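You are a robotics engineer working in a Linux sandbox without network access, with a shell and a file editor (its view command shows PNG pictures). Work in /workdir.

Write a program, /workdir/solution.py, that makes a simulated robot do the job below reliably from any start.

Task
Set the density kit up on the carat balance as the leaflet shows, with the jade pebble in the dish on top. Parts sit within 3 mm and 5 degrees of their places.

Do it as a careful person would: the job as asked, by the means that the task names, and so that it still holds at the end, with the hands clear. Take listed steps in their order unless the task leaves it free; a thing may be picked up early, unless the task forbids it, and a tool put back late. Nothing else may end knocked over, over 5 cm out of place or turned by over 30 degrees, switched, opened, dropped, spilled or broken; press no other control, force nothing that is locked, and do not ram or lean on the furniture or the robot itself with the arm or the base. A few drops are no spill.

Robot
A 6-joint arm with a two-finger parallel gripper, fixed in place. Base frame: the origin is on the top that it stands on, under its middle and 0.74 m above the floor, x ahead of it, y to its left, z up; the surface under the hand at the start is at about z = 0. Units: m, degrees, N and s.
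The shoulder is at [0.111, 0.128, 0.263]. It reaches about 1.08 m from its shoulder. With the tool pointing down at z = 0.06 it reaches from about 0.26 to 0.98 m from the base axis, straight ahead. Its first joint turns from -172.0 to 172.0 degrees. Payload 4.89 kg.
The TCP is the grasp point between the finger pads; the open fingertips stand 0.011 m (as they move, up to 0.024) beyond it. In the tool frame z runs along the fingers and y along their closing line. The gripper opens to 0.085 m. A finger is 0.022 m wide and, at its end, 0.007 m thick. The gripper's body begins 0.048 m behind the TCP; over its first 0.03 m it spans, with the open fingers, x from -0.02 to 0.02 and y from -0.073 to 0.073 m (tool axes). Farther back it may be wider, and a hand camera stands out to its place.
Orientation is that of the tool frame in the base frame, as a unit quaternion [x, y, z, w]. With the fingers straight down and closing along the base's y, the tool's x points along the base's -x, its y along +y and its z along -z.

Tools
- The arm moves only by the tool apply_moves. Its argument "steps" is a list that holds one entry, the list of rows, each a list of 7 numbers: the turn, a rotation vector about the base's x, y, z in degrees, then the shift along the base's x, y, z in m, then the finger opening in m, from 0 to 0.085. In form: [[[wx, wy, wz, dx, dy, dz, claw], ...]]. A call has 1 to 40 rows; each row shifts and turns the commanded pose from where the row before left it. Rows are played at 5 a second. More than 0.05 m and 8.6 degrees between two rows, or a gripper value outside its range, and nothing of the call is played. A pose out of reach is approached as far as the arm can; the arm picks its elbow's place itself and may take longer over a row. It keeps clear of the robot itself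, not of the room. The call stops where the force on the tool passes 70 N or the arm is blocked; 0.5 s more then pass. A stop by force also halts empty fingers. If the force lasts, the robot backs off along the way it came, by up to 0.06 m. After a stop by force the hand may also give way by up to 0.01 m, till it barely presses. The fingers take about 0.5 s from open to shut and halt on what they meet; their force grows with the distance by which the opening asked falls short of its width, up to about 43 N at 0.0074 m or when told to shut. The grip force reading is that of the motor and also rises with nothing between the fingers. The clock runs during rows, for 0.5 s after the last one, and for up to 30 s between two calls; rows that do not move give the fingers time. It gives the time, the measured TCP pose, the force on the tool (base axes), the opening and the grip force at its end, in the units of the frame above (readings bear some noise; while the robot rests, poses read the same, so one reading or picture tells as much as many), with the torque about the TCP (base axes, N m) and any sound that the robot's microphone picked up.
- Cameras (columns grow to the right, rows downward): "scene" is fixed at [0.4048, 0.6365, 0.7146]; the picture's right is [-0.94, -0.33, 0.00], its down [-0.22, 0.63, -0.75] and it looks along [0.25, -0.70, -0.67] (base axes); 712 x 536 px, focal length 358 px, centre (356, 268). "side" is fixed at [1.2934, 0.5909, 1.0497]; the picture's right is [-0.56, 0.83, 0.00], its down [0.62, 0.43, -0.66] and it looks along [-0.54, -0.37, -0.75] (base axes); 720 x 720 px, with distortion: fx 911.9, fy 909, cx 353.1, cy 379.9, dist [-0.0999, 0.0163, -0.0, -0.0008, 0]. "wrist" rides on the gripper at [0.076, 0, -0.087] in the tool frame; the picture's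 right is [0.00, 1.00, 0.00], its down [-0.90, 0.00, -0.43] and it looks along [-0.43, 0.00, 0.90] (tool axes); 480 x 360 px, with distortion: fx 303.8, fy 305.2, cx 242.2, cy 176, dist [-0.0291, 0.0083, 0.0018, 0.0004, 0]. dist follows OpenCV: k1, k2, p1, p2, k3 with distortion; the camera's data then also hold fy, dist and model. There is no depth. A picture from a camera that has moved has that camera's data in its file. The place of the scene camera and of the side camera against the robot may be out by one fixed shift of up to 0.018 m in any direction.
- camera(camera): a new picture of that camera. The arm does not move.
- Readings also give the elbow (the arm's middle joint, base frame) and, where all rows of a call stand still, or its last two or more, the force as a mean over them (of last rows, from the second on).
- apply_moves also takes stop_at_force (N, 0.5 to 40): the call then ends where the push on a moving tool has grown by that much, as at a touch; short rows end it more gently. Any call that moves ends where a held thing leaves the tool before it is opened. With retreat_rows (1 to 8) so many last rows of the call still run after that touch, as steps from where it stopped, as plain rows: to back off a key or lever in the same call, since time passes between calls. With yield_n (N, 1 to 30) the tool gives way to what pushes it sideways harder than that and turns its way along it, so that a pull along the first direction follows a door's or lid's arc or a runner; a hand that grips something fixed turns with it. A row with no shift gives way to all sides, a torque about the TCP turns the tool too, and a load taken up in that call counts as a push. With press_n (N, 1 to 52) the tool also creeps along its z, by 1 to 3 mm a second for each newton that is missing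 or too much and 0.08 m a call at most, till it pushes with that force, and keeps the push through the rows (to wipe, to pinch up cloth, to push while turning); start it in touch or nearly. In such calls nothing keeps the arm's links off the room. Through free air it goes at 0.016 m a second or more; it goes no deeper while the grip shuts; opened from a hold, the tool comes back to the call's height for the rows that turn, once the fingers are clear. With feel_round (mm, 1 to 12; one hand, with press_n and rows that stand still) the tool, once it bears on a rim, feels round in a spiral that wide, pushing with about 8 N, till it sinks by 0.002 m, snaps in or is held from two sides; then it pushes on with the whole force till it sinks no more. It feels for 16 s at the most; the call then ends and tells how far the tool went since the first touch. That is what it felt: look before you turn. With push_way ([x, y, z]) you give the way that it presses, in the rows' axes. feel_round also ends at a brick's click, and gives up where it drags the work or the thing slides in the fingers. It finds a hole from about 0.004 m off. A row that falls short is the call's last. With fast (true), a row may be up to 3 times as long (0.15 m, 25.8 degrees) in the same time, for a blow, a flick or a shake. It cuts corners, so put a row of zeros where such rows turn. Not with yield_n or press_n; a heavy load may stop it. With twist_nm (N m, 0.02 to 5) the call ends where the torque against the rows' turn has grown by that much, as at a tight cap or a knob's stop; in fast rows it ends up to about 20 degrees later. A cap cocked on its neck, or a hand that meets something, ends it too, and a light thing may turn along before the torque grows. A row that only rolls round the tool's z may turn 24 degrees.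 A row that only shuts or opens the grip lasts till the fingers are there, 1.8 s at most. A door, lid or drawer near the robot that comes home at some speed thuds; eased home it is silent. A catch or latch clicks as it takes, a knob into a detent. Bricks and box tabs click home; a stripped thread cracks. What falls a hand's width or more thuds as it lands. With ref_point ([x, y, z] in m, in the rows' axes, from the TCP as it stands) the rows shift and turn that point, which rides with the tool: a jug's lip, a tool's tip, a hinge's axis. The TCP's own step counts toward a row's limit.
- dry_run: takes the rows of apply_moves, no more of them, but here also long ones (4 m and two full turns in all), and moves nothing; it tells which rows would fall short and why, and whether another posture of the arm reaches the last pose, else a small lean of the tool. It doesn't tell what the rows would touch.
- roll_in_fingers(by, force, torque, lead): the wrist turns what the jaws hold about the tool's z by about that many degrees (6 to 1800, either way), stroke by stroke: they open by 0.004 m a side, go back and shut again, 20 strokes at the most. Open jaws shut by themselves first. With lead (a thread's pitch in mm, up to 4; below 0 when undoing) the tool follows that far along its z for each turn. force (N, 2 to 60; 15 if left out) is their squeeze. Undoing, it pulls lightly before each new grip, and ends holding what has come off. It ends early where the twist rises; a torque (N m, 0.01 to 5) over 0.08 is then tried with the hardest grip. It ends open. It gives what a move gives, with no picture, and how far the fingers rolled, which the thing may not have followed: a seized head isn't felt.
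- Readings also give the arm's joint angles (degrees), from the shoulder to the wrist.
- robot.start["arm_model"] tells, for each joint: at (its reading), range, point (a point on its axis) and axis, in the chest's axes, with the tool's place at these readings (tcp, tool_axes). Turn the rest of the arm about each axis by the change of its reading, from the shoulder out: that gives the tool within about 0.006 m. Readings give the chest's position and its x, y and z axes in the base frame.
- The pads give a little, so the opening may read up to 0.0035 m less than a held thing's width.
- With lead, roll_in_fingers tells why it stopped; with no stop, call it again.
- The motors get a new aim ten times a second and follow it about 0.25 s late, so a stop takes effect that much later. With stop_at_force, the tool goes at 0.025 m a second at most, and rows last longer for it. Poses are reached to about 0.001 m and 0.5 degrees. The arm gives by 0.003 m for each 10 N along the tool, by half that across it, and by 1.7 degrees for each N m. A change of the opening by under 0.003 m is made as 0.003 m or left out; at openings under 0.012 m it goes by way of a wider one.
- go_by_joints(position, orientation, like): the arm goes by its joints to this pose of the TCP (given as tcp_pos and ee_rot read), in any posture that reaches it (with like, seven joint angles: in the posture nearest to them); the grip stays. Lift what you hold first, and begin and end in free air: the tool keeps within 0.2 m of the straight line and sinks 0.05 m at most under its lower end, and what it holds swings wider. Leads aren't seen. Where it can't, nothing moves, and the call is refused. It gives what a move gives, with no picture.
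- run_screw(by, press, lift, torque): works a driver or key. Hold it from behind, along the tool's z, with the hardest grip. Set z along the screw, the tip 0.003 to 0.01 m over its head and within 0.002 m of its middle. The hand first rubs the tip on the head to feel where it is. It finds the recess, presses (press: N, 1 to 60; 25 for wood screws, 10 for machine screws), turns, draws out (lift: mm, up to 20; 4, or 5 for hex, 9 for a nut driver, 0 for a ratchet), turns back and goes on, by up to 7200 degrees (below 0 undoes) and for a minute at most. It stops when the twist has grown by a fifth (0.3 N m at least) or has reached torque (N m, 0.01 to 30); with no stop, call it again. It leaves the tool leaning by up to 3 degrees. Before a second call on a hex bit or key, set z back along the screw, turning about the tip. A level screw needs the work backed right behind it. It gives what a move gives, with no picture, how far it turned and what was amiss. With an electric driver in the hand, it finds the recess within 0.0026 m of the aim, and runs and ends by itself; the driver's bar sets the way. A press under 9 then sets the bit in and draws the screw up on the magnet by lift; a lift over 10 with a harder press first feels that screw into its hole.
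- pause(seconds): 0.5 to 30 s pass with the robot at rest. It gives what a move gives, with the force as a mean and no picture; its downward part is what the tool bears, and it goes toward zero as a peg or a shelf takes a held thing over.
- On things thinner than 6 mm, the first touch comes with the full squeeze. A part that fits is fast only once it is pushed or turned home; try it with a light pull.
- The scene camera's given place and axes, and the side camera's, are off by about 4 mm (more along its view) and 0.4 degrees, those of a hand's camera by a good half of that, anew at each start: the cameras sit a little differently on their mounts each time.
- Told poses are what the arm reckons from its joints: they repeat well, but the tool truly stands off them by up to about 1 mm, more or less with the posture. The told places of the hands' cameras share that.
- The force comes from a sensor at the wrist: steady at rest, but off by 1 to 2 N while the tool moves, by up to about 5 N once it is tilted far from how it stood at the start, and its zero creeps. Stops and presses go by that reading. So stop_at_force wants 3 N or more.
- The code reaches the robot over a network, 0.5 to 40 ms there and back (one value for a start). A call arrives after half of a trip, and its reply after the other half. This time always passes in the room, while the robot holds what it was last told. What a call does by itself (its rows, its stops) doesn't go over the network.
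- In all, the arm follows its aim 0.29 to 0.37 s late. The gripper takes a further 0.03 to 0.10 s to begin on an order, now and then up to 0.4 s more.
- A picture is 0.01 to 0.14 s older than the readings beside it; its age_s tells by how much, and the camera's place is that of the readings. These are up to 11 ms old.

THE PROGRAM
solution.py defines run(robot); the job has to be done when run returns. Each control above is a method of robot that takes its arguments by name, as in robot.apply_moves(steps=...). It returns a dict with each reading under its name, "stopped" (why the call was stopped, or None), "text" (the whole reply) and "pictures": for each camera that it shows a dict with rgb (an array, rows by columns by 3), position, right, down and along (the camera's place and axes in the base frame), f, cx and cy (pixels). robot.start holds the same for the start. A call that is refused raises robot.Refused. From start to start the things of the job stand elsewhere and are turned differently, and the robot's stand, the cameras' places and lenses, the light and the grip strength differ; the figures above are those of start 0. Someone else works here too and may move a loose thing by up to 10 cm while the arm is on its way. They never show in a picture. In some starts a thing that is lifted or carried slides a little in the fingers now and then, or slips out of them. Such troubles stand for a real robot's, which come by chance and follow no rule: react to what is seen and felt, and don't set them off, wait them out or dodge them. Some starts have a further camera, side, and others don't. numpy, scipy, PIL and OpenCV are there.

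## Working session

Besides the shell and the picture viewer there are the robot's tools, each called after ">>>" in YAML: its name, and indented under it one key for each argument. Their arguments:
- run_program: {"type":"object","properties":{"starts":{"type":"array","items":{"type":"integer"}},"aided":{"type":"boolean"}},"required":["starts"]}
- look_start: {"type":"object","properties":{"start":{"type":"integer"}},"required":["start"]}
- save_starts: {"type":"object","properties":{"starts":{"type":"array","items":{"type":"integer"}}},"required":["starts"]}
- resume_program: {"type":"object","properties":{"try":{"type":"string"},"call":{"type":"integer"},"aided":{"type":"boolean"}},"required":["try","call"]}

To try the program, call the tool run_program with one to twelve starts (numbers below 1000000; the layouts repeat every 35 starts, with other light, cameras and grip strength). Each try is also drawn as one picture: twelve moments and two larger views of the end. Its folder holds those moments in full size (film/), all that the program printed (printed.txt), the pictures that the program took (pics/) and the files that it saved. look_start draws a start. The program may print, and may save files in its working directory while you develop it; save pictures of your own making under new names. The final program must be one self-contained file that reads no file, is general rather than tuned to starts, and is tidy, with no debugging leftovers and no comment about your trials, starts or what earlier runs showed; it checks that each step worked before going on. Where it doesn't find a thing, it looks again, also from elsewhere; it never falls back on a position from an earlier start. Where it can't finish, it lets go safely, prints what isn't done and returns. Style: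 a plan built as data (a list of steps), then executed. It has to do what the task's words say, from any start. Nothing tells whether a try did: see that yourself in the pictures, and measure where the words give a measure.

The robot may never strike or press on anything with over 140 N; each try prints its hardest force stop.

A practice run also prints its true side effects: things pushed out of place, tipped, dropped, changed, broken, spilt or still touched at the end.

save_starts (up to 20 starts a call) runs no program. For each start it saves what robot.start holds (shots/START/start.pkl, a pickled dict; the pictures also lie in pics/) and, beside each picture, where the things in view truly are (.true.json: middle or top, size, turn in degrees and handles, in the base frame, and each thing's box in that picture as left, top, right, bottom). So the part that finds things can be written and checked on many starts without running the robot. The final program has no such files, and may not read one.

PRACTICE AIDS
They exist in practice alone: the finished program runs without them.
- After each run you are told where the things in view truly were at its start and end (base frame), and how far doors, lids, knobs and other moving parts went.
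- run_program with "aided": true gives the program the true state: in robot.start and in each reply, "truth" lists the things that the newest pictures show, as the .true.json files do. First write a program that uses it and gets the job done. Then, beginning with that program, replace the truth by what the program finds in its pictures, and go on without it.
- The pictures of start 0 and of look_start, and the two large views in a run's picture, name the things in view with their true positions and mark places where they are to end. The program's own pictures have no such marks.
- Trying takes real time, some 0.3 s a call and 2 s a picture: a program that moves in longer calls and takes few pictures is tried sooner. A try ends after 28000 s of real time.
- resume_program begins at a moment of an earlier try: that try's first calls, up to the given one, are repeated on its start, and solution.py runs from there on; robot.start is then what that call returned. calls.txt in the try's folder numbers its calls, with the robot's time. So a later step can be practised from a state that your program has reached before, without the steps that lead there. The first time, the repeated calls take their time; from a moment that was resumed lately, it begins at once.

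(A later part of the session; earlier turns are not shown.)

```bash
cd /workdir; sleep 3; for n in "basket hanger" "dish" "pebble" "leaflet" "balance" "rest"; do grep "$n" summ.txt; done; grep -v == summ.txt | sed 's/\[.*//' | sort | uniq -c
```

```text
    basket hanger [0.324, 0.176, 0.053] [0.124, 0.032, 0.106] 61.0 0 [0.0, 0.106]
    basket hanger [0.423, 0.123, 0.053] [0.124, 0.032, 0.106] -25.0 0 [0.0, 0.106]
    basket hanger [0.282, 0.098, 0.053] [0.124, 0.032, 0.106] -89.0 0 [0.0, 0.106]
    basket hanger [0.414, -0.169, 0.053] [0.124, 0.032, 0.106] 116.0 0 [0.0, 0.106]
    basket hanger [0.326, -0.18, 0.053] [0.124, 0.032, 0.106] -20.0 0 [0.0, 0.106]
    basket hanger [0.428, -0.127, 0.053] [0.124, 0.032, 0.106] 164.0 0 [0.0, 0.106]
    basket hanger [0.386, -0.011, 0.053] [0.124, 0.032, 0.106] -163.0 0 [0.0, 0.106]
    basket hanger [0.141, -0.425, 0.053] [0.124, 0.032, 0.106] -176.0 0 [0.0, 0.106]
    basket hanger [0.508, 0.233, 0.053] [0.124, 0.032, 0.106] 171.0 0 [0.0, 0.106]
    basket hanger [0.28, 0.22, 0.053] [0.124, 0.032, 0.106] 146.0 0 [0.0, 0.106]
    basket hanger [0.342, -0.233, 0.053] [0.124, 0.032, 0.106] -153.0 0 [0.0, 0.106]
    basket hanger [0.261, 0.113, 0.053] [0.124, 0.032, 0.106] -104.0 0 [0.0, 0.106]
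    basket hanger [0.223, -0.183, 0.012] [0.124, 0.032, 0.106] -101.0 94 [-0.008, 0.033]
    basket hanger [0.325, -0.108, 0.012] [0.124, 0.032, 0.106] -178.0 94 [-0.008, 0.033]
    basket hanger [0.671, -0.61, 0.053] [0.124, 0.032, 0.106] -166.0 0 [0.0, 0.106]
    basket hanger [0.31, -0.135, 0.053] [0.124, 0.032, 0.106] 140.0 0 [0.0, 0.106]
    basket hanger [0.439, 0.057, 0.065] [0.124, 0.032, 0.106] -86.0 0 [0.012, 0.118]
    basket hanger [0.329, 0.268, 0.053] [0.124, 0.032, 0.106] -4.0 0 [0.0, 0.106]
    basket hanger [0.453, 0.131, 0.053] [0.124, 0.032, 0.106] 177.0 0 [0.0, 0.106]
    basket hanger [0.416, -0.164, 0.053] [0.124, 0.032, 0.106] 91.0 0 [0.0, 0.106]
    basket hanger [0.344, 0.169, 0.053] [0.124, 0.032, 0.106] -111.0 0 [0.0, 0.106]
    basket hanger [0.312, 0.107, 0.053] [0.124, 0.032, 0.106] 48.0 0 [0.0, 0.106]
    basket hanger [0.213, 0.775, 0.053] [0.124, 0.032, 0.106] -78.0 0 [0.0, 0.106]
    basket hanger [0.403, -0.072, 0.053] [0.124, 0.032, 0.106] -112.0 0 [0.0, 0.106]
    basket hanger [0.233, -0.405, 0.053] [0.124, 0.032, 0.106] 19.0 0 [0.0, 0.106]
    basket hanger [0.222, 0.248, 0.053] [0.124, 0.032, 0.106] 68.0 0 [0.0, 0.106]
    basket hanger [0.446, 0.204, 0.053] [0.124, 0.032, 0.106] 40.0 0 [0.0, 0.106]
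    basket hanger [0.458, -0.037, 0.053] [0.124, 0.032, 0.106] -89.0 0 [0.0, 0.106]
    basket hanger [0.364, 0.158, 0.053] [0.124, 0.032, 0.106] 148.0 0 [0.0, 0.106]
    basket hanger [0.225, -0.157, 0.043] [0.124, 0.032, 0.106] -175.0 55 [-0.039, 0.124]
    basket hanger [0.335, -0.382, 0.053] [0.124, 0.032, 0.106] 57.0 0 [0.0, 0.106]
    basket hanger [0.57, -0.627, 0.053] [0.124, 0.032, 0.106] -54.0 0 [0.0, 0.106]
    basket hanger [0.383, 0.262, 0.053] [0.124, 0.032, 0.106] 153.0 0 [0.0, 0.106]
    basket hanger [0.178, -0.301, 0.053] [0.124, 0.032, 0.106] -64.0 0 [0.0, 0.106]
    basket hanger [0.238, -0.15, 0.053] [0.124, 0.032, 0.106] 42.0 0 [0.0, 0.106]
    weighing dish [0.419, 0.089, 0.011] [0.046, 0.046, 0.021] 36.0 0 [0.0, 0.021]
    weighing dish [0.404, 0.031, 0.011] [0.046, 0.046, 0.021] 42.0 0 [0.0, 0.021]
    weighing dish [0.367, 0.158, 0.011] [0.046, 0.046, 0.021] 4.0 0 [0.0, 0.021]
    weighing dish [0.448, 0.027, 0.011] [0.046, 0.046, 0.021] 87.0 0 [0.0, 0.021]
    weighing dish [0.31, 0.127, 0.011] [0.046, 0.046, 0.021] -142.0 0 [0.0, 0.021]
    weighing dish [0.655, 0.203, 0.011] [0.046, 0.046, 0.021] -104.0 0 [0.0, 0.021]
    weighing dish [0.431, 0.024, 0.011] [0.046, 0.046, 0.021] 7.0 0 [0.0, 0.021]
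    weighing dish [0.336, -0.241, 0.011] [0.046, 0.046, 0.021] 5.0 0 [0.0, 0.021]
    weighing dish [0.362, 0.128, 0.011] [0.046, 0.046, 0.021] 96.0 0 [0.0, 0.021]
    weighing dish [0.22, 0.239, 0.011] [0.046, 0.046, 0.021] -73.0 0 [0.0, 0.021]
    weighing dish [0.459, 0.09, 0.011] [0.046, 0.046, 0.021] 38.0 0 [0.0, 0.021]
    weighing dish [0.539, 0.202, 0.011] [0.046, 0.046, 0.021] 95.0 0 [0.0, 0.021]
    weighing dish [0.416, 0.107, 0.011] [0.046, 0.046, 0.021] 109.0 0 [0.0, 0.021]
    weighing dish [0.389, 0.195, 0.011] [0.046, 0.046, 0.021] 12.0 0 [0.0, 0.021]
    weighing dish [0.595, -0.542, 0.011] [0.046, 0.046, 0.021] -149.0 0 [0.0, 0.021]
    weighing dish [0.42, -0.176, 0.011] [0.046, 0.046, 0.021] -49.0 0 [0.0, 0.021]
    weighing dish [0.552, 0.304, 0.011] [0.046, 0.046, 0.021] 152.0 0 [0.0, 0.021]
    weighing dish [0.704, 0.298, 0.011] [0.046, 0.046, 0.021] -126.0 0 [0.0, 0.021]
    weighing dish [0.335, 0.08, 0.011] [0.046, 0.046, 0.021] -173.0 0 [0.0, 0.021]
    weighing dish [0.409, -0.005, 0.011] [0.046, 0.046, 0.021] -52.0 0 [0.0, 0.021]
    weighing dish [0.314, -0.189, 0.011] [0.046, 0.046, 0.021] -179.0 0 [0.0, 0.021]
    weighing dish [0.485, 0.245, 0.011] [0.046, 0.046, 0.021] -152.0 0 [0.0, 0.021]
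    weighing dish [0.234, 0.907, 0.011] [0.046, 0.046, 0.021] -111.0 0 [0.0, 0.021]
    weighing dish [0.312, 0.242, 0.011] [0.046, 0.046, 0.021] -49.0 0 [0.0, 0.021]
    weighing dish [0.182, -0.412, 0.011] [0.046, 0.046, 0.021] 15.0 0 [0.0, 0.021]
    weighing dish [0.326, 0.177, 0.011] [0.046, 0.046, 0.021] -129.0 0 [0.0, 0.021]
    weighing dish [0.364, 0.059, 0.011] [0.046, 0.046, 0.021] 7.0 0 [0.0, 0.021]
    weighing dish [0.441, 0.072, 0.011] [0.046, 0.046, 0.021] -71.0 0 [0.0, 0.021]
    weighing dish [0.339, 0.292, 0.011] [0.046, 0.046, 0.021] -110.0 0 [0.0, 0.021]
    weighing dish [0.466, -0.099, 0.011] [0.046, 0.046, 0.021] -26.0 0 [0.0, 0.021]
    weighing dish [0.298, -0.225, 0.011] [0.046, 0.046, 0.021] 93.0 0 [0.0, 0.021]
    weighing dish [0.735, -0.403, 0.011] [0.046, 0.046, 0.021] 124.0 0 [0.0, 0.021]
    weighing dish [0.466, 0.3, 0.011] [0.046, 0.046, 0.021] -123.0 0 [0.0, 0.021]
    weighing dish [0.196, -0.404, 0.011] [0.046, 0.046, 0.021] 85.0 0 [0.0, 0.021]
    weighing dish [0.647, -0.225, 0.011] [0.046, 0.046, 0.021] 11.0 0 [0.0, 0.021]
    jade pebble [0.26, -0.017, 0.008] [0.028, 0.023, 0.02] -126.0 29 [-0.006, 0.023]
    jade pebble [0.309, 0.104, 0.008] [0.028, 0.023, 0.02] 177.0 29 [-0.006, 0.023]
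    jade pebble [0.265, 0.125, 0.008] [0.028, 0.023, 0.02] -142.0 29 [-0.006, 0.023]
    jade pebble [0.433, 0.107, 0.008] [0.028, 0.023, 0.02] 174.0 29 [-0.006, 0.023]
    jade pebble [0.352, 0.034, 0.008] [0.028, 0.023, 0.02] -127.0 29 [-0.006, 0.023]
    jade pebble [0.279, -0.048, 0.008] [0.028, 0.023, 0.02] -117.0 29 [-0.006, 0.023]
    jade pebble [0.314, 0.189, 0.008] [0.028, 0.023, 0.02] -171.0 29 [-0.006, 0.023]
    jade pebble [0.356, -0.355, 0.008] [0.028, 0.023, 0.02] 157.0 29 [-0.006, 0.023]
    jade pebble [0.275, 0.118, 0.008] [0.028, 0.023, 0.02] -177.0 29 [-0.006, 0.023]
    jade pebble [0.269, 0.188, 0.008] [0.028, 0.023, 0.02] -115.0 29 [-0.006, 0.023]
    jade pebble [0.294, -0.006, 0.008] [0.028, 0.023, 0.02] -150.0 29 [-0.006, 0.023]
    jade pebble [0.203, 0.145, 0.008] [0.028, 0.023, 0.02] -116.0 29 [-0.006, 0.023]
    jade pebble [0.392, -0.027, 0.008] [0.028, 0.023, 0.02] -140.0 29 [-0.006, 0.023]
    jade pebble [0.281, 0.16, 0.008] [0.028, 0.023, 0.02] -168.0 29 [-0.006, 0.023]
    jade pebble [0.654, -0.655, 0.008] [0.028, 0.023, 0.02] -37.0 29 [-0.006, 0.023]
    jade pebble [0.384, -0.119, 0.008] [0.028, 0.023, 0.02] 135.0 29 [-0.006, 0.023]
    jade pebble [0.281, 0.238, 0.008] [0.028, 0.023, 0.02] -118.0 29 [-0.006, 0.023]
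    jade pebble [0.299, 0.256, 0.008] [0.028, 0.023, 0.02] -142.0 29 [-0.006, 0.023]
    jade pebble [0.181, 0.038, 0.008] [0.028, 0.023, 0.02] 172.0 29 [-0.006, 0.023]
    jade pebble [0.365, -0.086, 0.008] [0.028, 0.023, 0.02] 147.0 29 [-0.006, 0.023]
    jade pebble [0.23, 0.121, 0.008] [0.028, 0.023, 0.02] -137.0 29 [-0.006, 0.023]
    jade pebble [0.223, 0.239, 0.008] [0.028, 0.023, 0.02] -161.0 29 [-0.006, 0.023]
    jade pebble [0.263, 0.818, 0.008] [0.028, 0.023, 0.02] 92.0 29 [-0.006, 0.023]
    jade pebble [0.241, 0.158, 0.008] [0.028, 0.023, 0.02] -155.0 29 [-0.006, 0.023]
    jade pebble [0.31, -0.326, 0.008] [0.028, 0.023, 0.02] 104.0 29 [-0.006, 0.023]
    jade pebble [0.247, 0.215, 0.008] [0.028, 0.023, 0.02] -136.0 29 [-0.006, 0.023]
    jade pebble [0.223, -0.01, 0.008] [0.028, 0.023, 0.02] -143.0 29 [-0.006, 0.023]
    jade pebble [0.261, -0.128, 0.008] [0.028, 0.023, 0.02] -171.0 29 [-0.006, 0.023]
    jade pebble [0.289, 0.193, 0.008] [0.028, 0.023, 0.02] -159.0 29 [-0.006, 0.023]
    jade pebble [0.422, 0.039, 0.008] [0.028, 0.023, 0.02] -164.0 29 [-0.006, 0.023]
    jade pebble [0.195, -0.294, 0.008] [0.028, 0.023, 0.02] 122.0 29 [-0.006, 0.023]
    jade pebble [0.638, -0.563, 0.008] [0.028, 0.023, 0.02] -23.0 29 [-0.006, 0.023]
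    jade pebble [0.328, 0.145, 0.008] [0.028, 0.023, 0.02] -147.0 29 [-0.006, 0.023]
    jade pebble [0.167, -0.265, 0.008] [0.028, 0.023, 0.02] 148.0 29 [-0.006, 0.023]
    jade pebble [0.241, -0.085, 0.008] [0.028, 0.023, 0.02] -161.0 29 [-0.006, 0.023]
    leaflet [0.522, -0.23, 0.133] [0.42, 0.193, 0.265] -176.0 0 [0.0, 0.265]
    leaflet [0.697, -0.316, 0.133] [0.42, 0.193, 0.265] 177.0 0 [0.0, 0.265]
    leaflet [0.676, -0.277, 0.133] [0.42, 0.193, 0.265] -180.0 0 [0.0, 0.265]
    leaflet [-0.119, -0.492, 0.133] [0.42, 0.193, 0.265] 92.0 0 [0.0, 0.265]
    leaflet [0.672, -0.28, 0.133] [0.42, 0.193, 0.265] -174.0 0 [0.0, 0.265]
    leaflet [0.686, -0.364, 0.133] [0.42, 0.193, 0.265] -175.0 0 [0.0, 0.265]
    leaflet [0.661, -0.254, 0.133] [0.42, 0.193, 0.265] -180.0 0 [0.0, 0.265]
    leaflet [0.736, -0.225, 0.133] [0.42, 0.193, 0.265] -47.0 0 [0.0, 0.265]
    leaflet [0.254, -0.527, 0.133] [0.42, 0.193, 0.265] 139.0 0 [0.0, 0.265]
    leaflet [0.652, -0.185, 0.133] [0.42, 0.193, 0.265] -169.0 0 [0.0, 0.265]
    leaflet [0.633, -0.362, 0.133] [0.42, 0.193, 0.265] -180.0 0 [0.0, 0.265]
    leaflet [0.312, -0.591, 0.133] [0.42, 0.193, 0.265] 128.0 0 [0.0, 0.265]
    leaflet [0.614, -0.277, 0.133] [0.42, 0.193, 0.265] 171.0 0 [0.0, 0.265]
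    leaflet [-0.182, -0.539, 0.133] [0.42, 0.193, 0.265] 85.0 0 [0.0, 0.265]
    leaflet [0.447, -0.222, 0.133] [0.42, 0.193, 0.265] -170.0 0 [0.0, 0.265]
    leaflet [0.518, -0.376, 0.133] [0.42, 0.193, 0.265] 169.0 0 [0.0, 0.265]
    leaflet [0.723, -0.184, 0.133] [0.42, 0.193, 0.265] -168.0 0 [0.0, 0.265]
    leaflet [0.667, -0.08, 0.133] [0.42, 0.193, 0.265] -43.0 0 [0.0, 0.265]
    leaflet [0.253, -0.505, 0.133] [0.42, 0.193, 0.265] 124.0 0 [0.0, 0.265]
    carat balance [0.6, 0.017, 0.04] [0.184, 0.245, 0.079] 180.0 0 [0.0, 0.079]
    carat balance [0.6, -0.033, 0.04] [0.184, 0.245, 0.079] 180.0 0 [0.0, 0.079]
    carat balance [0.6, -0.033, 0.04] [0.184, 0.245, 0.079] 180.0 0 [0.0, 0.079]
    carat balance [0.6, 0.017, 0.04] [0.184, 0.245, 0.079] 180.0 0 [0.0, 0.079]
    carat balance [0.167, -0.55, 0.04] [0.184, 0.245, 0.079] 90.0 0 [0.0, 0.079]
    carat balance [0.55, 0.067, 0.04] [0.184, 0.245, 0.079] 180.0 0 [0.0, 0.079]
    carat balance [0.5, 0.067, 0.04] [0.184, 0.245, 0.079] 180.0 0 [0.0, 0.079]
    carat balance [0.55, -0.083, 0.04] [0.184, 0.245, 0.079] 180.0 0 [0.0, 0.079]
    carat balance [0.55, 0.017, 0.04] [0.184, 0.245, 0.079] 180.0 0 [0.0, 0.079]
    carat balance [0.6, -0.033, 0.04] [0.184, 0.245, 0.079] 180.0 0 [0.0, 0.079]
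    carat balance [0.55, 0.017, 0.04] [0.184, 0.245, 0.079] 180.0 0 [0.0, 0.079]
    carat balance [0.483, -0.366, 0.04] [0.184, 0.245, 0.079] -45.0 0 [0.0, 0.079]
    carat balance [0.6, 0.117, 0.04] [0.184, 0.245, 0.079] 180.0 0 [0.0, 0.079]
    carat balance [0.55, 0.117, 0.04] [0.184, 0.245, 0.079] 180.0 0 [0.0, 0.079]
    carat balance [0.5, -0.033, 0.04] [0.184, 0.245, 0.079] 180.0 0 [0.0, 0.079]
    carat balance [0.507, -0.341, 0.04] [0.184, 0.245, 0.079] 135.0 0 [0.0, 0.079]
    carat balance [0.55, 0.017, 0.04] [0.184, 0.245, 0.079] 180.0 0 [0.0, 0.079]
    carat balance [0.5, 0.067, 0.04] [0.184, 0.245, 0.079] 180.0 0 [0.0, 0.079]
    carat balance [0.55, 0.067, 0.04] [0.184, 0.245, 0.079] 180.0 0 [0.0, 0.079]
    carat balance [0.117, -0.6, 0.04] [0.184, 0.245, 0.079] 90.0 0 [0.0, 0.079]
    carat balance [0.5, 0.067, 0.04] [0.184, 0.245, 0.079] 180.0 0 [0.0, 0.079]
    carat balance [0.55, 0.017, 0.04] [0.184, 0.245, 0.079] 180.0 0 [0.0, 0.079]
    carat balance [0.6, -0.083, 0.04] [0.184, 0.245, 0.079] 180.0 0 [0.0, 0.079]
    carat balance [0.6, 0.117, 0.04] [0.184, 0.245, 0.079] 180.0 0 [0.0, 0.079]
    carat balance [0.507, -0.27, 0.04] [0.184, 0.245, 0.079] 135.0 0 [0.0, 0.079]
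    carat balance [0.6, 0.117, 0.04] [0.184, 0.245, 0.079] 180.0 0 [0.0, 0.079]
    carat balance [0.507, -0.341, 0.04] [0.184, 0.245, 0.079] 135.0 0 [0.0, 0.079]
    hanger rest [0.38, -0.045, 0.056] [0.12, 0.07, 0.111] 180.0 0 [0.0, 0.111]
    hanger rest [0.38, -0.095, 0.056] [0.12, 0.07, 0.111] 180.0 0 [0.0, 0.111]
    hanger rest [0.371, -0.084, 0.056] [0.12, 0.07, 0.111] 171.0 0 [0.0, 0.111]
    hanger rest [0.38, -0.045, 0.056] [0.12, 0.07, 0.111] 180.0 0 [0.0, 0.111]
    hanger rest [0.39, -0.075, 0.056] [0.12, 0.07, 0.111] 178.0 0 [0.0, 0.111]
    hanger rest [0.105, -0.33, 0.056] [0.12, 0.07, 0.111] 90.0 0 [0.0, 0.111]
    hanger rest [0.28, 0.005, 0.056] [0.12, 0.07, 0.111] 180.0 0 [0.0, 0.111]
    hanger rest [0.33, -0.145, 0.056] [0.12, 0.07, 0.111] 180.0 0 [0.0, 0.111]
    hanger rest [0.337, 0.071, 0.056] [0.12, 0.07, 0.111] -147.0 0 [0.0, 0.111]
    hanger rest [0.386, -0.217, 0.056] [0.12, 0.07, 0.111] 172.0 0 [0.0, 0.111]
    hanger rest [0.293, 0.004, 0.056] [0.12, 0.07, 0.111] -176.0 0 [0.0, 0.111]
    hanger rest [0.682, -0.477, 0.056] [0.12, 0.07, 0.111] -45.0 0 [0.0, 0.111]
    hanger rest [0.308, -0.23, 0.056] [0.12, 0.07, 0.111] 135.0 0 [0.0, 0.111]
    hanger rest [0.375, 0.067, 0.056] [0.12, 0.07, 0.111] -163.0 0 [0.0, 0.111]
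    hanger rest [0.33, 0.055, 0.056] [0.12, 0.07, 0.111] 180.0 0 [0.0, 0.111]
    hanger rest [0.28, -0.095, 0.056] [0.12, 0.07, 0.111] 180.0 0 [0.0, 0.111]
    hanger rest [0.31, -0.19, 0.056] [0.12, 0.07, 0.111] 138.0 0 [0.0, 0.111]
    hanger rest [0.33, -0.045, 0.056] [0.12, 0.07, 0.111] 180.0 0 [0.0, 0.111]
    hanger rest [0.327, -0.034, 0.056] [0.12, 0.07, 0.111] -164.0 0 [0.0, 0.111]
    hanger rest [0.28, 0.005, 0.056] [0.12, 0.07, 0.111] 180.0 0 [0.0, 0.111]
    hanger rest [0.33, -0.045, 0.056] [0.12, 0.07, 0.111] 180.0 0 [0.0, 0.111]
    hanger rest [0.38, -0.145, 0.056] [0.12, 0.07, 0.111] 180.0 0 [0.0, 0.111]
    hanger rest [0.38, 0.055, 0.056] [0.12, 0.07, 0.111] 180.0 0 [0.0, 0.111]
    hanger rest [0.289, -0.138, 0.056] [0.12, 0.07, 0.111] 147.0 0 [0.0, 0.111]
    hanger rest [0.38, 0.055, 0.056] [0.12, 0.07, 0.111] 180.0 0 [0.0, 0.111]
    hanger rest [0.285, -0.232, 0.056] [0.12, 0.07, 0.111] 168.0 0 [0.0, 0.111]
     35     basket hanger 
     35     beaker bridge 
     27     carat balance 
     35     density cup 
      1     glove box 
     26     hanger rest 
     35     jade pebble 
     19     leaflet 
      4     sample bag 
     35     weighing dish 
     35     weighing frame 
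```

```bash
cd /workdir; mkdir -p v; cat > sheet.py <<'E'
import sys,cv2,numpy as np
def sheet(files,cols,w,out,labels=None):
    ims=[]
    for i,f in enumerate(files):
        im=cv2.imread(f) if isinstance(f,str) else f
        im=cv2.resize(im,(w,int(im.shape[0]*w/im.shape[1])),interpolation=cv2.INTER_AREA if w<im.shape[1] else cv2.INTER_CUBIC)
        if labels: cv2.putText(im,str(labels[i]),(5,18),0,0.6,(0,255,255),2)
        ims.append(im)
    h=max(i.shape[0] for i in ims)
    rows=(len(ims)+cols-1)//cols
    S=np.zeros((rows*h,cols*w,3),np.uint8)
    for i,im in enumerate(ims): S[i//cols*h:i//cols*h+im.shape[0],i%cols*w:(i%cols+1)*w]=im
    cv2.imwrite(out,S)
E
python3 -c "
from sheet import *
a=[1,2,8,13,14,15]
sheet([f'shots/{s}/pics/000_scene.png' for s in a],3,660,'v/s1.png',a)
a=[17,23,25,30,31,32]
sheet([f'shots/{s}/pics/000_scene.png' for s in a],3,660,'v/s2.png',a)
im=cv2.imread('shots/0/pics/000_side.png'); cv2.imwrite('v/c.png',cv2.resize(im[80:420,40:340],None,fx=4,fy=4,interpolation=cv2.INTER_CUBIC))
"
```

```text
(no output)
```

View /workdir/v/s1.png

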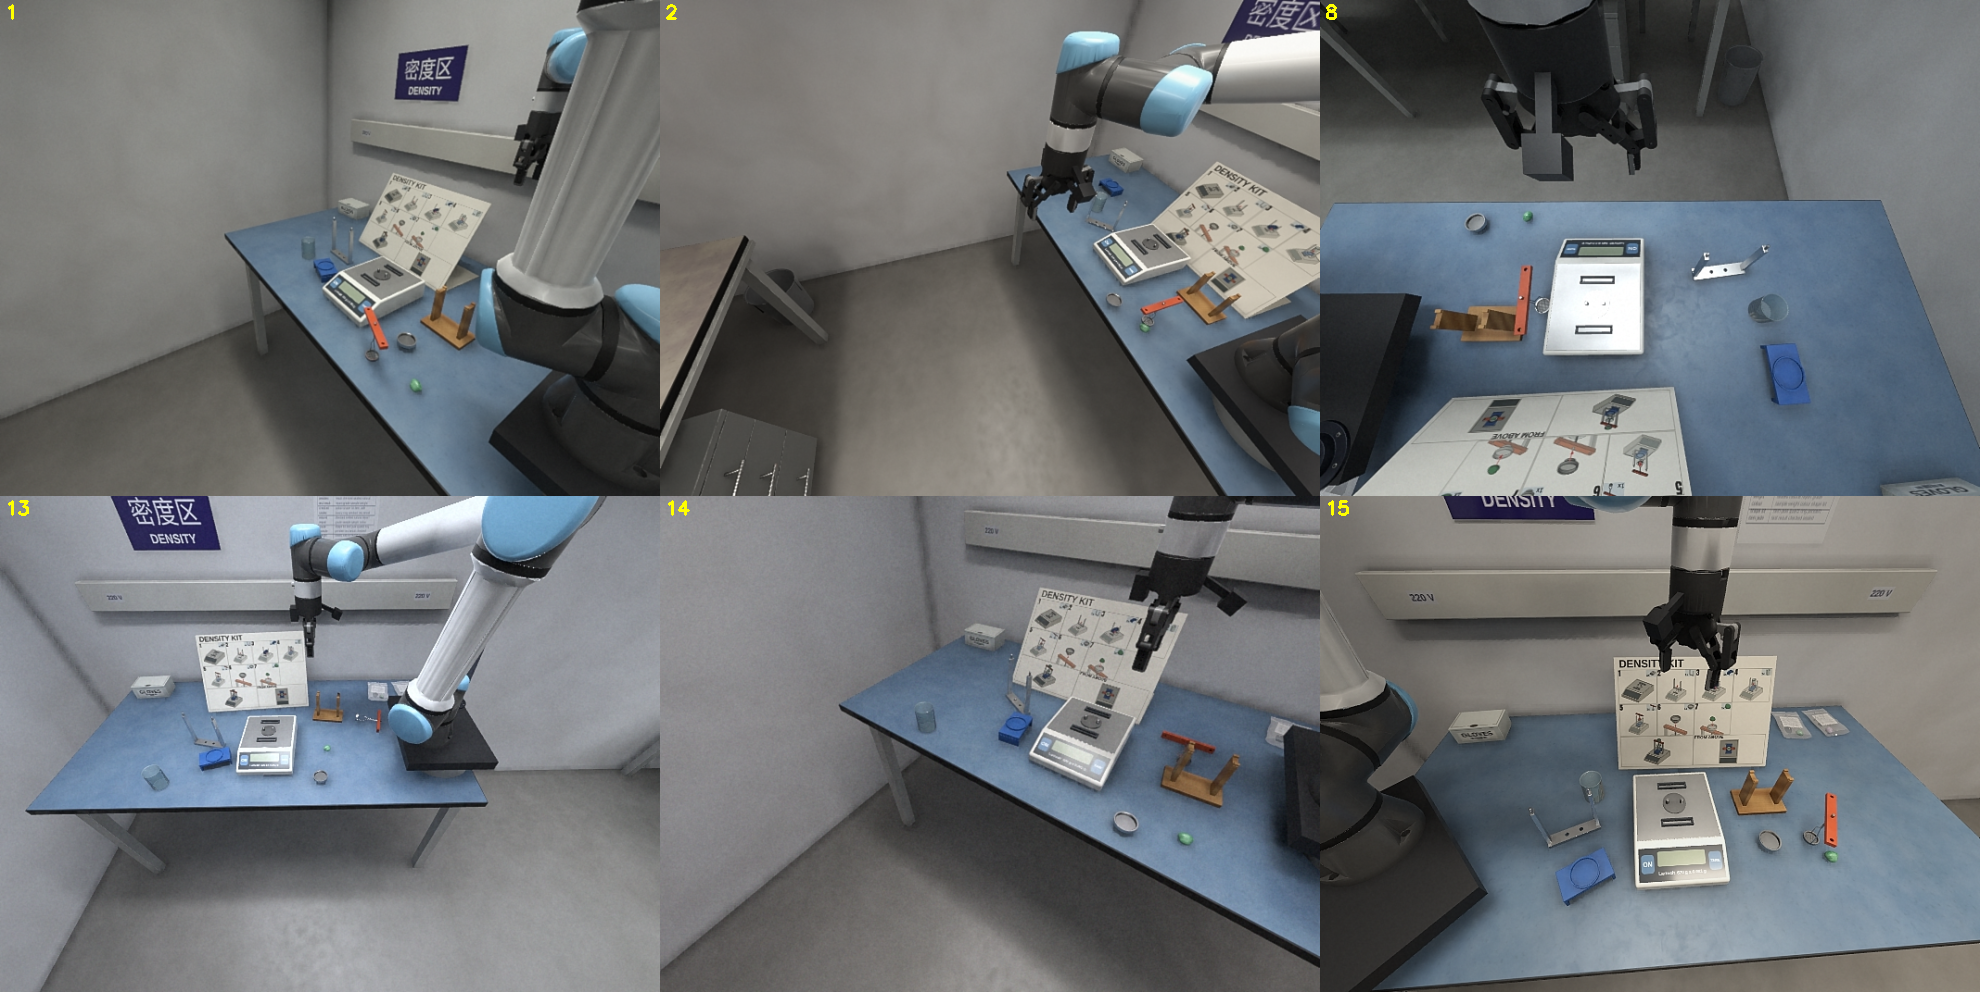

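View /workdir/v/s2.png

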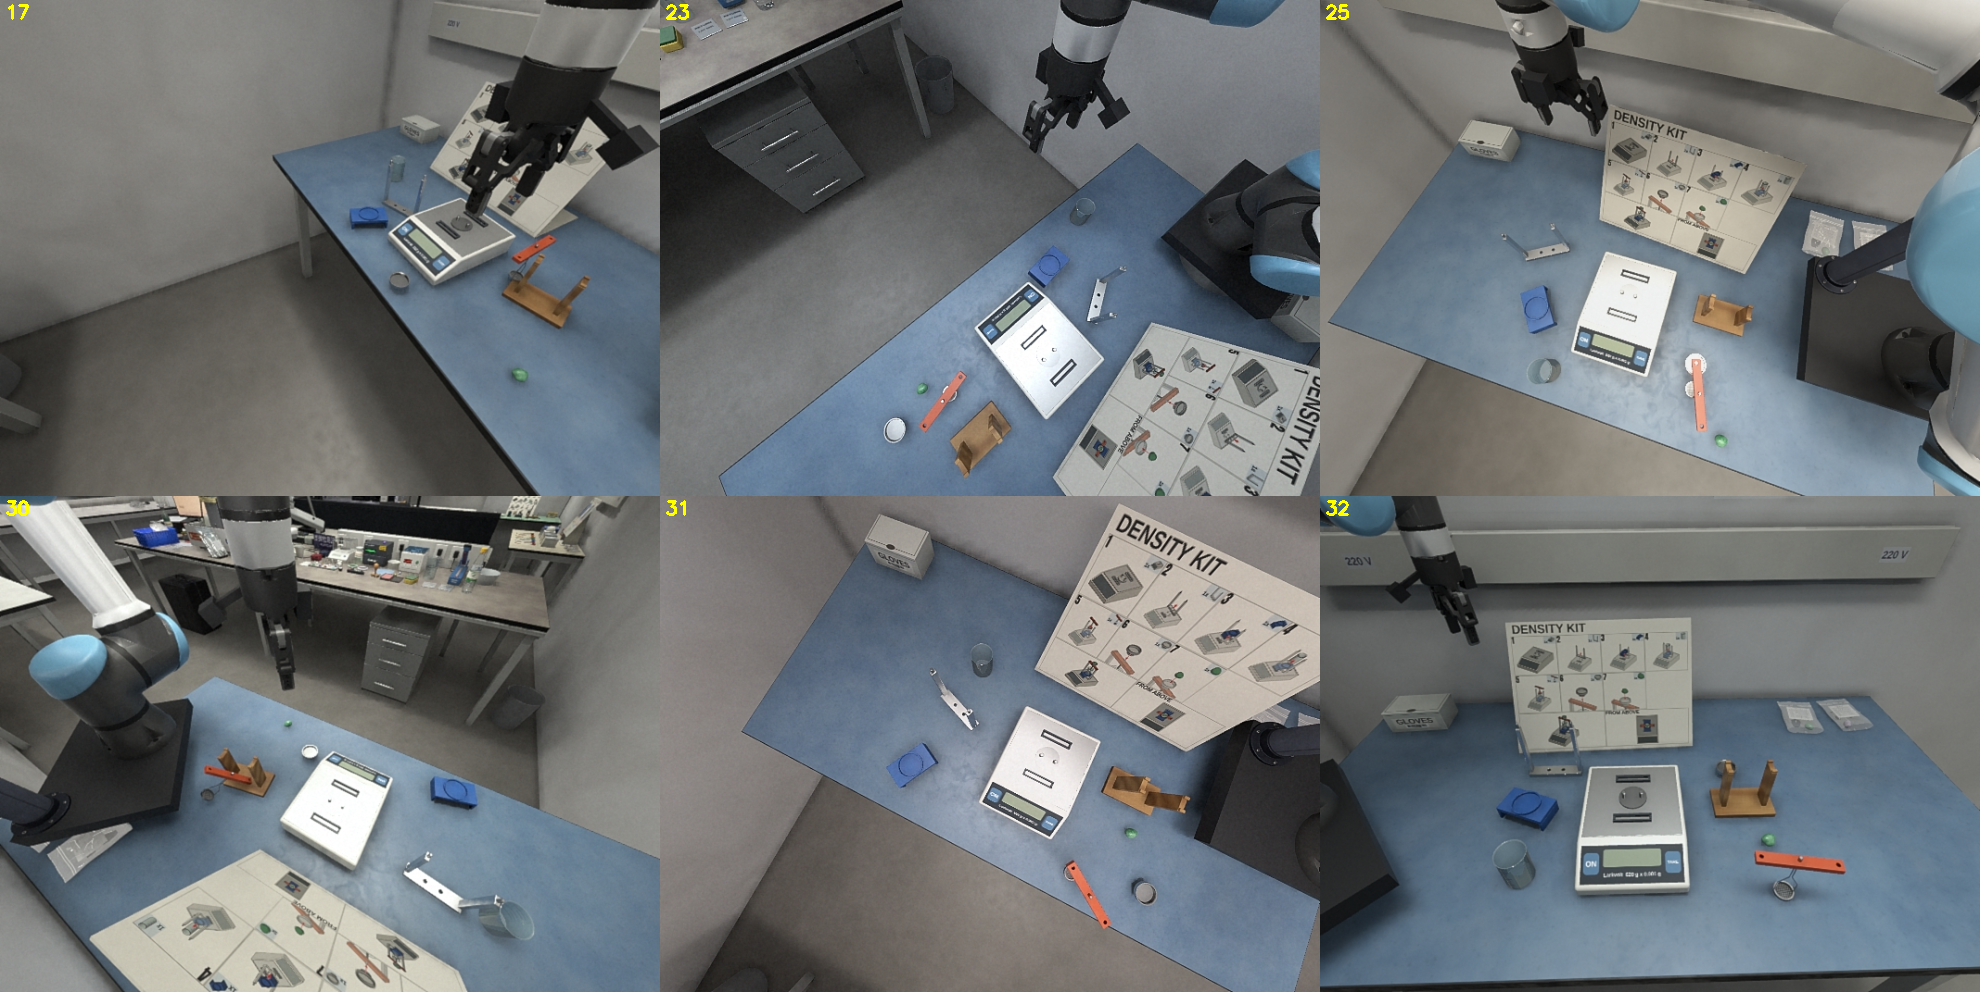

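View /workdir/v/c.png

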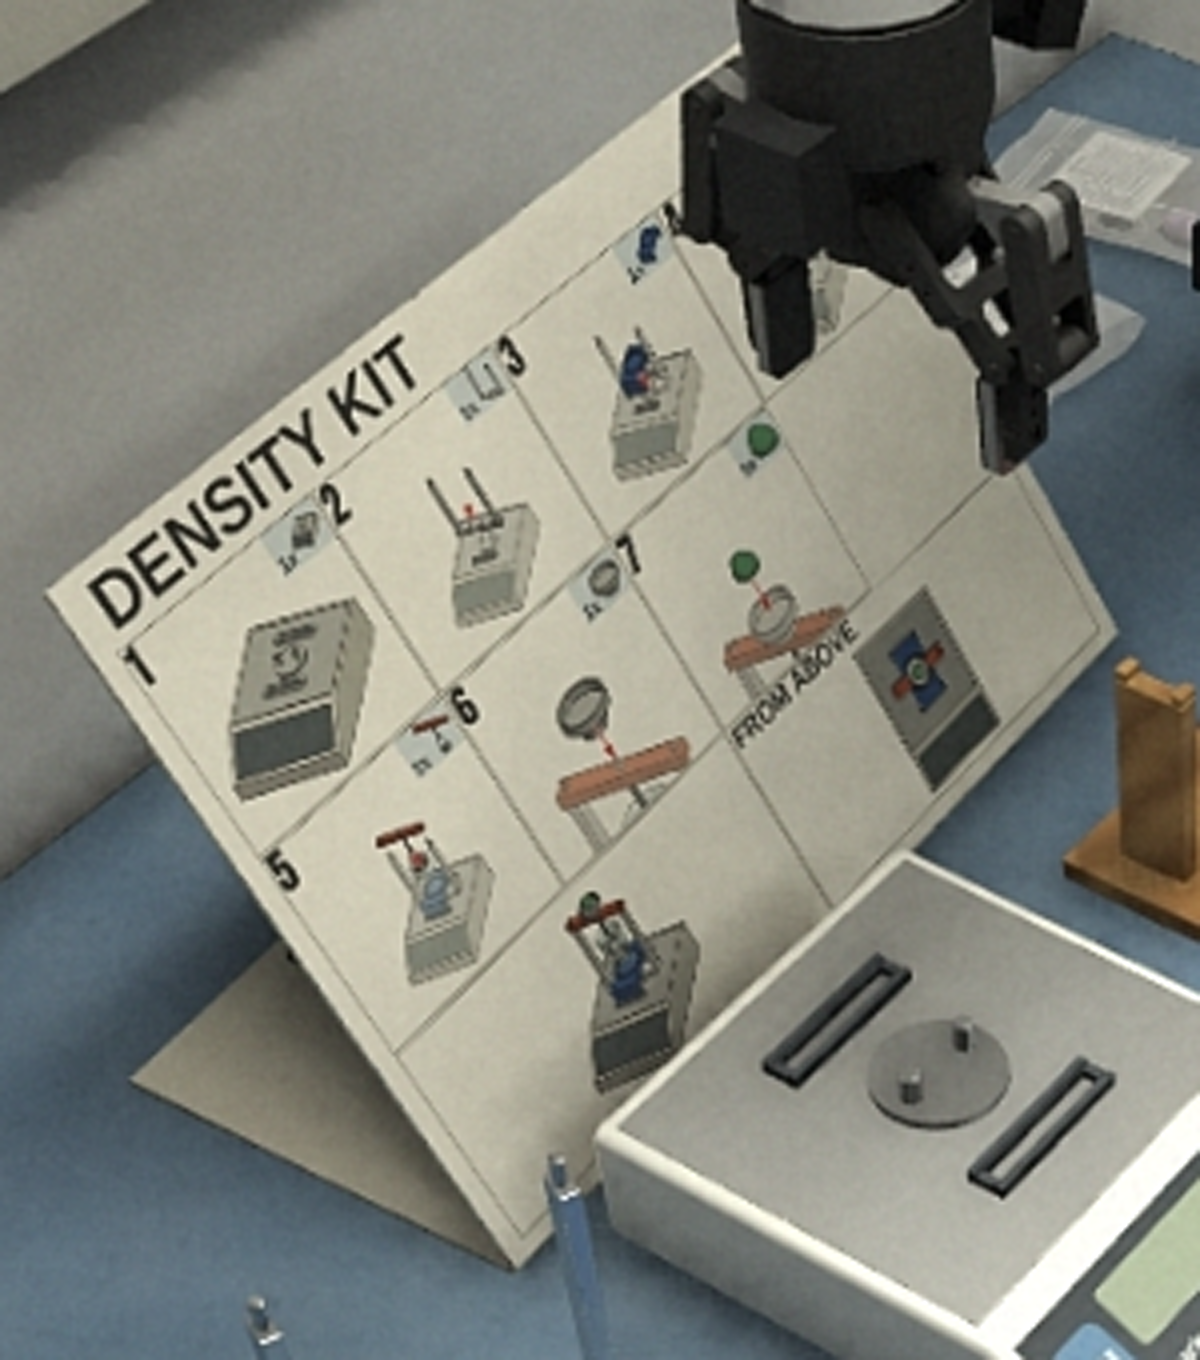

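>>> look_start:
  start: 30

```text
time: 0.0
tcp_pos: [0.4298, -0.1242, 0.3132]
ee_rot: [0.0, 1.0, 0.0, 0.001]
force: [0.0, 0.0, 0.0]
ft_torque: [0.0, 0.0, 0.0]
gripper_width: 0.0852
gripper_force: 0.0
joint angles: [-38.7, -14.6, 0.0, 122.3, 107.7, 90.0, -38.7]
elbow: [-0.019, 0.073, 0.674]
chest position: [-0.0002, 0.0002, 0.2631]
chest axes: [[1.0, 0.0004, 0.0], [-0.0004, 1.0, 0.0], [0.0, 0.0, 1.0]]
pictures: runs/003_start30/pics/000_scene.png, runs/003_start30/pics/000_wrist.png, runs/003_start30/pics/000_side.png
```

```bash
cd /workdir; cat > solution.py <<'E'
import numpy as np, cv2, pickle, time
from scipy.spatial.transform import Rotation as Rot
CAM=np.array([0.076,0,-0.087])
def run(robot):
    st={'r':robot.start}
    T={t['name']:t for t in robot.start['truth']}
    print(robot.start['truth'])
    print(dir(robot))
    def pose():
        return np.array(st['r']['tcp_pos']),Rot.from_quat(st['r']['ee_rot'])
    def move(p,R,claw=0.085):
        p0,R0=pose()
        rv=(R*R0.inv()).as_rotvec(degrees=True); d=np.array(p)-p0
        n=int(max(1,np.ceil(np.linalg.norm(d)/0.04),np.ceil(np.linalg.norm(rv)/8)))
        rows=[list(rv/n)+list(d/n)+[claw]]*n+[[0]*6+[claw]]*2
        st['r']=robot.apply_moves(steps=[rows])
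        print(st['r']['text'], list(st['r'].get('pictures',{})))
    def down(yaw,pitch=0):
        return Rot.from_euler('z',yaw,degrees=True)*Rot.from_euler('y',pitch,degrees=True)*Rot.from_quat([0,1,0,0])
    def look(target,yaw,pitch,dist,claw=0.085):
        R=down(yaw,pitch)
        al=R.apply([-0.43,0,0.9025])
        cam=np.array(target)-dist*al
        p=cam-R.apply(CAM)
        move(p,R,claw)
        r=robot.camera(camera='wrist')
        print(r['text'])
    look([0.6,0.0,0.07],0,0,0.3)
    look([0.6,0.0,0.07],0,25,0.2)
    look([0.6,0.0,0.07],0,0,0.17)
    look([0.6,0.0,0.07],0,0,0.4)
    look([0.522,-0.21,0.13],-86,-20,0.33)
    look([0.60,-0.20,0.17],-86,-20,0.22)
    look([0.44,-0.21,0.17],-86,-20,0.22)
    look([0.52,-0.17,0.08],-86,-10,0.22)
    look([0.6,0.0,0.07],0,0,0.4)
    look([0.807,-0.066,0.07],0,0,0.3)
    look([0.806,0.062,0.03],0,0,0.3)
    look([0.806,0.062,0.03],0,0,0.16)
    look([0.878,0.182,0.04],0,0,0.2)
    look([0.6,0.0,0.07],0,0,0.4)
    look([0.324,0.176,0.07],-29,0,0.2)
    look([0.419,0.089,0.02],-29,0,0.3)
    look([0.419,0.089,0.02],-60,0,0.15)
    look([0.419,0.089,0.02],-60,0,0.35)
    look([0.38,-0.045,0.07],-90,0,0.22)
    robot.camera(camera='scene')
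    robot.camera(camera='side')
E
```

```text
(no output)
```

>>> run_program:
  starts: [0]
  aided: true

```text
start 0: the program ran to its end; ended at 41 s after 40 calls; force stops 0; side effects: none; picture: runs/004_start0/film.png
truly, at the start (base frame, m): weighing frame middle [0.807, -0.066, 0.072], turned 159.0 degrees; beaker bridge middle [0.806, 0.062, 0.018], turned -136.0 degrees; density cup middle [0.878, 0.182, 0.035], turned -30.0 degrees; basket hanger middle [0.324, 0.176, 0.053], turned 61.0 degrees; weighing dish middle [0.419, 0.089, 0.011], turned 36.0 degrees; jade pebble middle [0.26, -0.017, 0.008], turned -126.0 degrees; leaflet middle [0.522, -0.23, 0.133], turned -176.0 degrees; carat balance middle [0.6, 0.017, 0.04], turned 180.0 degrees; hanger rest middle [0.38, -0.045, 0.056], turned 180.0 degrees
truly, at the end (base frame, m): weighing frame middle [0.807, -0.066, 0.072], turned 159.0 degrees; beaker bridge middle [0.806, 0.062, 0.018], turned -136.0 degrees; density cup middle [0.878, 0.182, 0.035], turned -30.0 degrees; basket hanger middle [0.324, 0.176, 0.053], turned 61.0 degrees; weighing dish middle [0.419, 0.089, 0.011], turned 36.0 degrees; jade pebble middle [0.26, -0.017, 0.008], turned -126.0 degrees; hanger rest middle [0.38, -0.045, 0.056], turned 180.0 degrees; leaflet middle [0.522, -0.23, 0.133], turned -176.0 degrees; carat balance middle [0.6, 0.017, 0.04], turned 180.0 degrees; sample bag middle [0.155, -0.337, 0.01], turned 174.0 degrees
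.0, -150.0]
chest position: [-0.0001, -0.0002, 0.2631]
chest axes: [[1.0, 0.0, 0.0], [0.0, 1.0, 0.0], [0.0, 0.0, 1.0]] []
taken
time: 33.4
tcp_pos: [0.3151, 0.1802, 0.1639]
ee_rot: [0.249, 0.969, -0.002, 0.0]
force: [0.1, -0.4, 0.2]
mean force: [0.1, 0.17, -0.1]
ft_torque: [0.06, 0.0, 0.02]
gripper_width: 0.0853
gripper_force: 0.1
joint angles: [10.0, -13.8, 0.0, 147.2, 133.4, 90.2, 38.7]
elbow: [-0.0411, -0.011, 0.6758]
joints allow a turn about the tool's z of: [130.0, -210.0]
chest position: [-0.0001, -0.0002, 0.2631]
chest axes: [[1.0, 0.0, 0.0], [0.0, 1.0, 0.0], [0.0, 0.0, 1.0]] []
taken
time: 35.0
tcp_pos: [0.3734, 0.1148, 0.2043]
ee_rot: [0.252, 0.968, 0.0, 0.0]
force: [-0.6, -0.2, -0.3]
mean force: [-0.21, -0.92, -0.06]
ft_torque: [0.04, -0.08, 0.0]
gripper_width: 0.0853
gripper_force: 0.1
joint angles: [-3.5, -15.7, 0.0, 140.9, 125.2, 90.0, 25.7]
elbow: [-0.054, 0.0139, 0.672]
joints allow a turn about the tool's z of: [150.0, -200.0]
chest position: [-0.0001, -0.0002, 0.2631]
chest axes: [[1.0, 0.0, 0.0], [0.0, 1.0, 0.0], [0.0, 0.0, 1.0]] []
taken
time: 36.9
tcp_pos: [0.424, 0.0793, 0.0677]
ee_rot: [0.499, 0.866, 0.002, 0.001]
force: [0.3, -0.4, -0.6]
mean force: [0.87, -0.59, -0.42]
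ft_torque: [0.06, 0.03, 0.0]
gripper_width: 0.0853
gripper_force: 0.0
joint angles: [-8.9, 14.2, 0.0, 144.5, 158.9, 89.9, 51.0]
elbow: [0.164, -0.009, 0.675]
joints allow a turn about the tool's z of: [120.0, -220.0]
chest position: [-0.0001, -0.0002, 0.2631]
chest axes: [[1.0, 0.0, 0.0], [0.0, 1.0, 0.0], [0.0, 0.0, 1.0]] []
taken
time: 39.1
tcp_pos: [0.3822, 0.1536, 0.2493]
ee_rot: [0.498, 0.867, 0.002, 0.001]
force: [0.1, -0.9, -0.5]
mean force: [-0.37, -0.57, 0.12]
ft_torque: [0.13, 0.01, 0.01]
gripper_width: 0.0853
gripper_force: 0.0
joint angles: [3.4, -16.1, 0.0, 133.5, 117.6, 89.9, 63.2]
elbow: [-0.058, 0.0, 0.6712]
joints allow a turn about the tool's z of: [110.0, -230.0]
chest position: [-0.0001, -0.0002, 0.2631]
chest axes: [[1.0, 0.0, 0.0], [0.0, 1.0, 0.0], [0.0, 0.0, 1.0]] []
taken
time: 41.2
tcp_pos: [0.3798, -0.0266, 0.1815]
ee_rot: [0.708, 0.706, -0.004, -0.001]
force: [0.1, -0.2, -0.3]
mean force: [0.07, -1.06, -0.37]
ft_torque: [0.04, 0.02, 0.01]
gripper_width: 0.0853
gripper_force: 0.0
joint angles: [-29.1, -14.8, 0.0, 144.4, 129.3, 90.3, 61.0]
elbow: [-0.031, 0.0589, 0.6739]
joints allow a turn about the tool's z of: [110.0, -230.0]
chest position: [-0.0001, -0.0002, 0.2631]
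chest axes: [[1.0, 0.0, 0.0], [0.0, 1.0, 0.0], [0.0, 0.0, 1.0]] []
taken
```

```bash
cd /workdir; ls runs/004_start0 runs/004_start0/pics; head -c 2500 runs/004_start0/printed.txt | tail -c 900; head -20 runs/004_start0/calls.txt; cat runs/004_start0/pics/002_wrist.json; python3 -c "
from sheet import *
import glob
f=sorted(glob.glob('runs/004_start0/pics/*wrist.png'))
print(len(f))
sheet(f[1:10],3,660,'v/s1.png',[x[-13:-10] for x in f[1:10]])
sheet(f[10:],3,660,'v/s2.png',[x[-13:-10] for x in f[10:]])
"
```

```text
runs/004_start0:
calls.txt
film
film.png
pics
printed.txt
solution.py

runs/004_start0/pics:
000_scene.json
000_scene.png
000_side.json
000_side.png
000_wrist.json
000_wrist.png
002_wrist.json
002_wrist.png
004_wrist.json
004_wrist.png
007_wrist.json
007_wrist.png
009_wrist.json
009_wrist.png
012_wrist.json
012_wrist.png
014_wrist.json
014_wrist.png
016_wrist.json
016_wrist.png
019_wrist.json
019_wrist.png
021_wrist.json
021_wrist.png
024_wrist.json
024_wrist.png
026_wrist.json
026_wrist.png
028_wrist.json
028_wrist.png
031_wrist.json
031_wrist.png
033_wrist.json
033_wrist.png
036_wrist.json
036_wrist.png
038_wrist.json
038_wrist.png
040_wrist.json
040_wrist.png
043_wrist.json
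043_wrist.png
045_wrist.json
045_wrist.png
046_scene.json
046_scene.png
047_side.json
047_side.png
reduce__', '__reduce_ex__', '__repr__', '__setattr__', '__sizeof__', '__static_attributes__', '__str__', '__subclasshook__', '__weakref__', '_answer', '_n', 'start']
time: 1.7
tcp_pos: [0.5472, 0.0, 0.2545]
ee_rot: [0.0, 1.0, 0.0, 0.0]
force: [0.0, -1.1, 0.5]
mean force: [0.34, -0.82, 0.0]
ft_torque: [0.15, -0.02, 0.01]
gripper_width: 0.0853
gripper_force: 0.1
joint angles: [-16.0, 3.5, 0.0, 115.6, 119.1, 90.0, -16.0]
elbow: [0.0872, 0.0002, 0.6869]
joints allow a turn about the tool's z of: [190.0, -160.0]
chest position: [-0.0001, -0.0002, 0.2631]
chest axes: [[1.0, 0.0, 0.0], [0.0, 1.0, 0.0], [0.0, 0.0, 1.0]] []
taken
time: 3.5
tcp_pos: [0.6299, -0.0003, 0.1587]
ee_rot: [0.001, 0.976, -0.001, -0.216]
force: [-0.3, -0.2, 0.5]
mean force: [-0.23, 0.06, 0.16]
ft_torque: [0.03, -0.06, -0.01]
gripper_width: 0.0853
gripper_force: 0.0
joint angles: [-11.5, 32.8, 0.0, 88.0, 96.4, 94.9, -10.4]1 1.7 s apply_moves
2 1.7 s camera
3 3.5 s apply_moves
4 3.5 s camera
5 5.4 s apply_moves
6 5.4 s camera
7 7.6 s apply_moves
8 7.6 s camera
9 10.9 s apply_moves
10 10.9 s camera
11 12.5 s apply_moves
12 12.5 s camera
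13 14.4 s apply_moves
14 14.4 s camera
15 16.0 s apply_moves
16 16.0 s camera
17 19.3 s apply_moves
18 19.3 s camera
19 21.7 s apply_moves
20 21.7 s camera
{"position": [0.472, -0.0006, 0.3421], "right": [0.0002, 1.0, 0.002], "down": [0.9024, -0.001, 0.4309], "along": [0.4309, 0.0017, -0.9024], "f": 303.8, "cx": 242.2, "cy": 176.0, "fy": 305.2, "dist": [-0.0291, 0.0083, 0.0018, 0.0004, 0], "model": "radial", "age_s": 0.113}20
```

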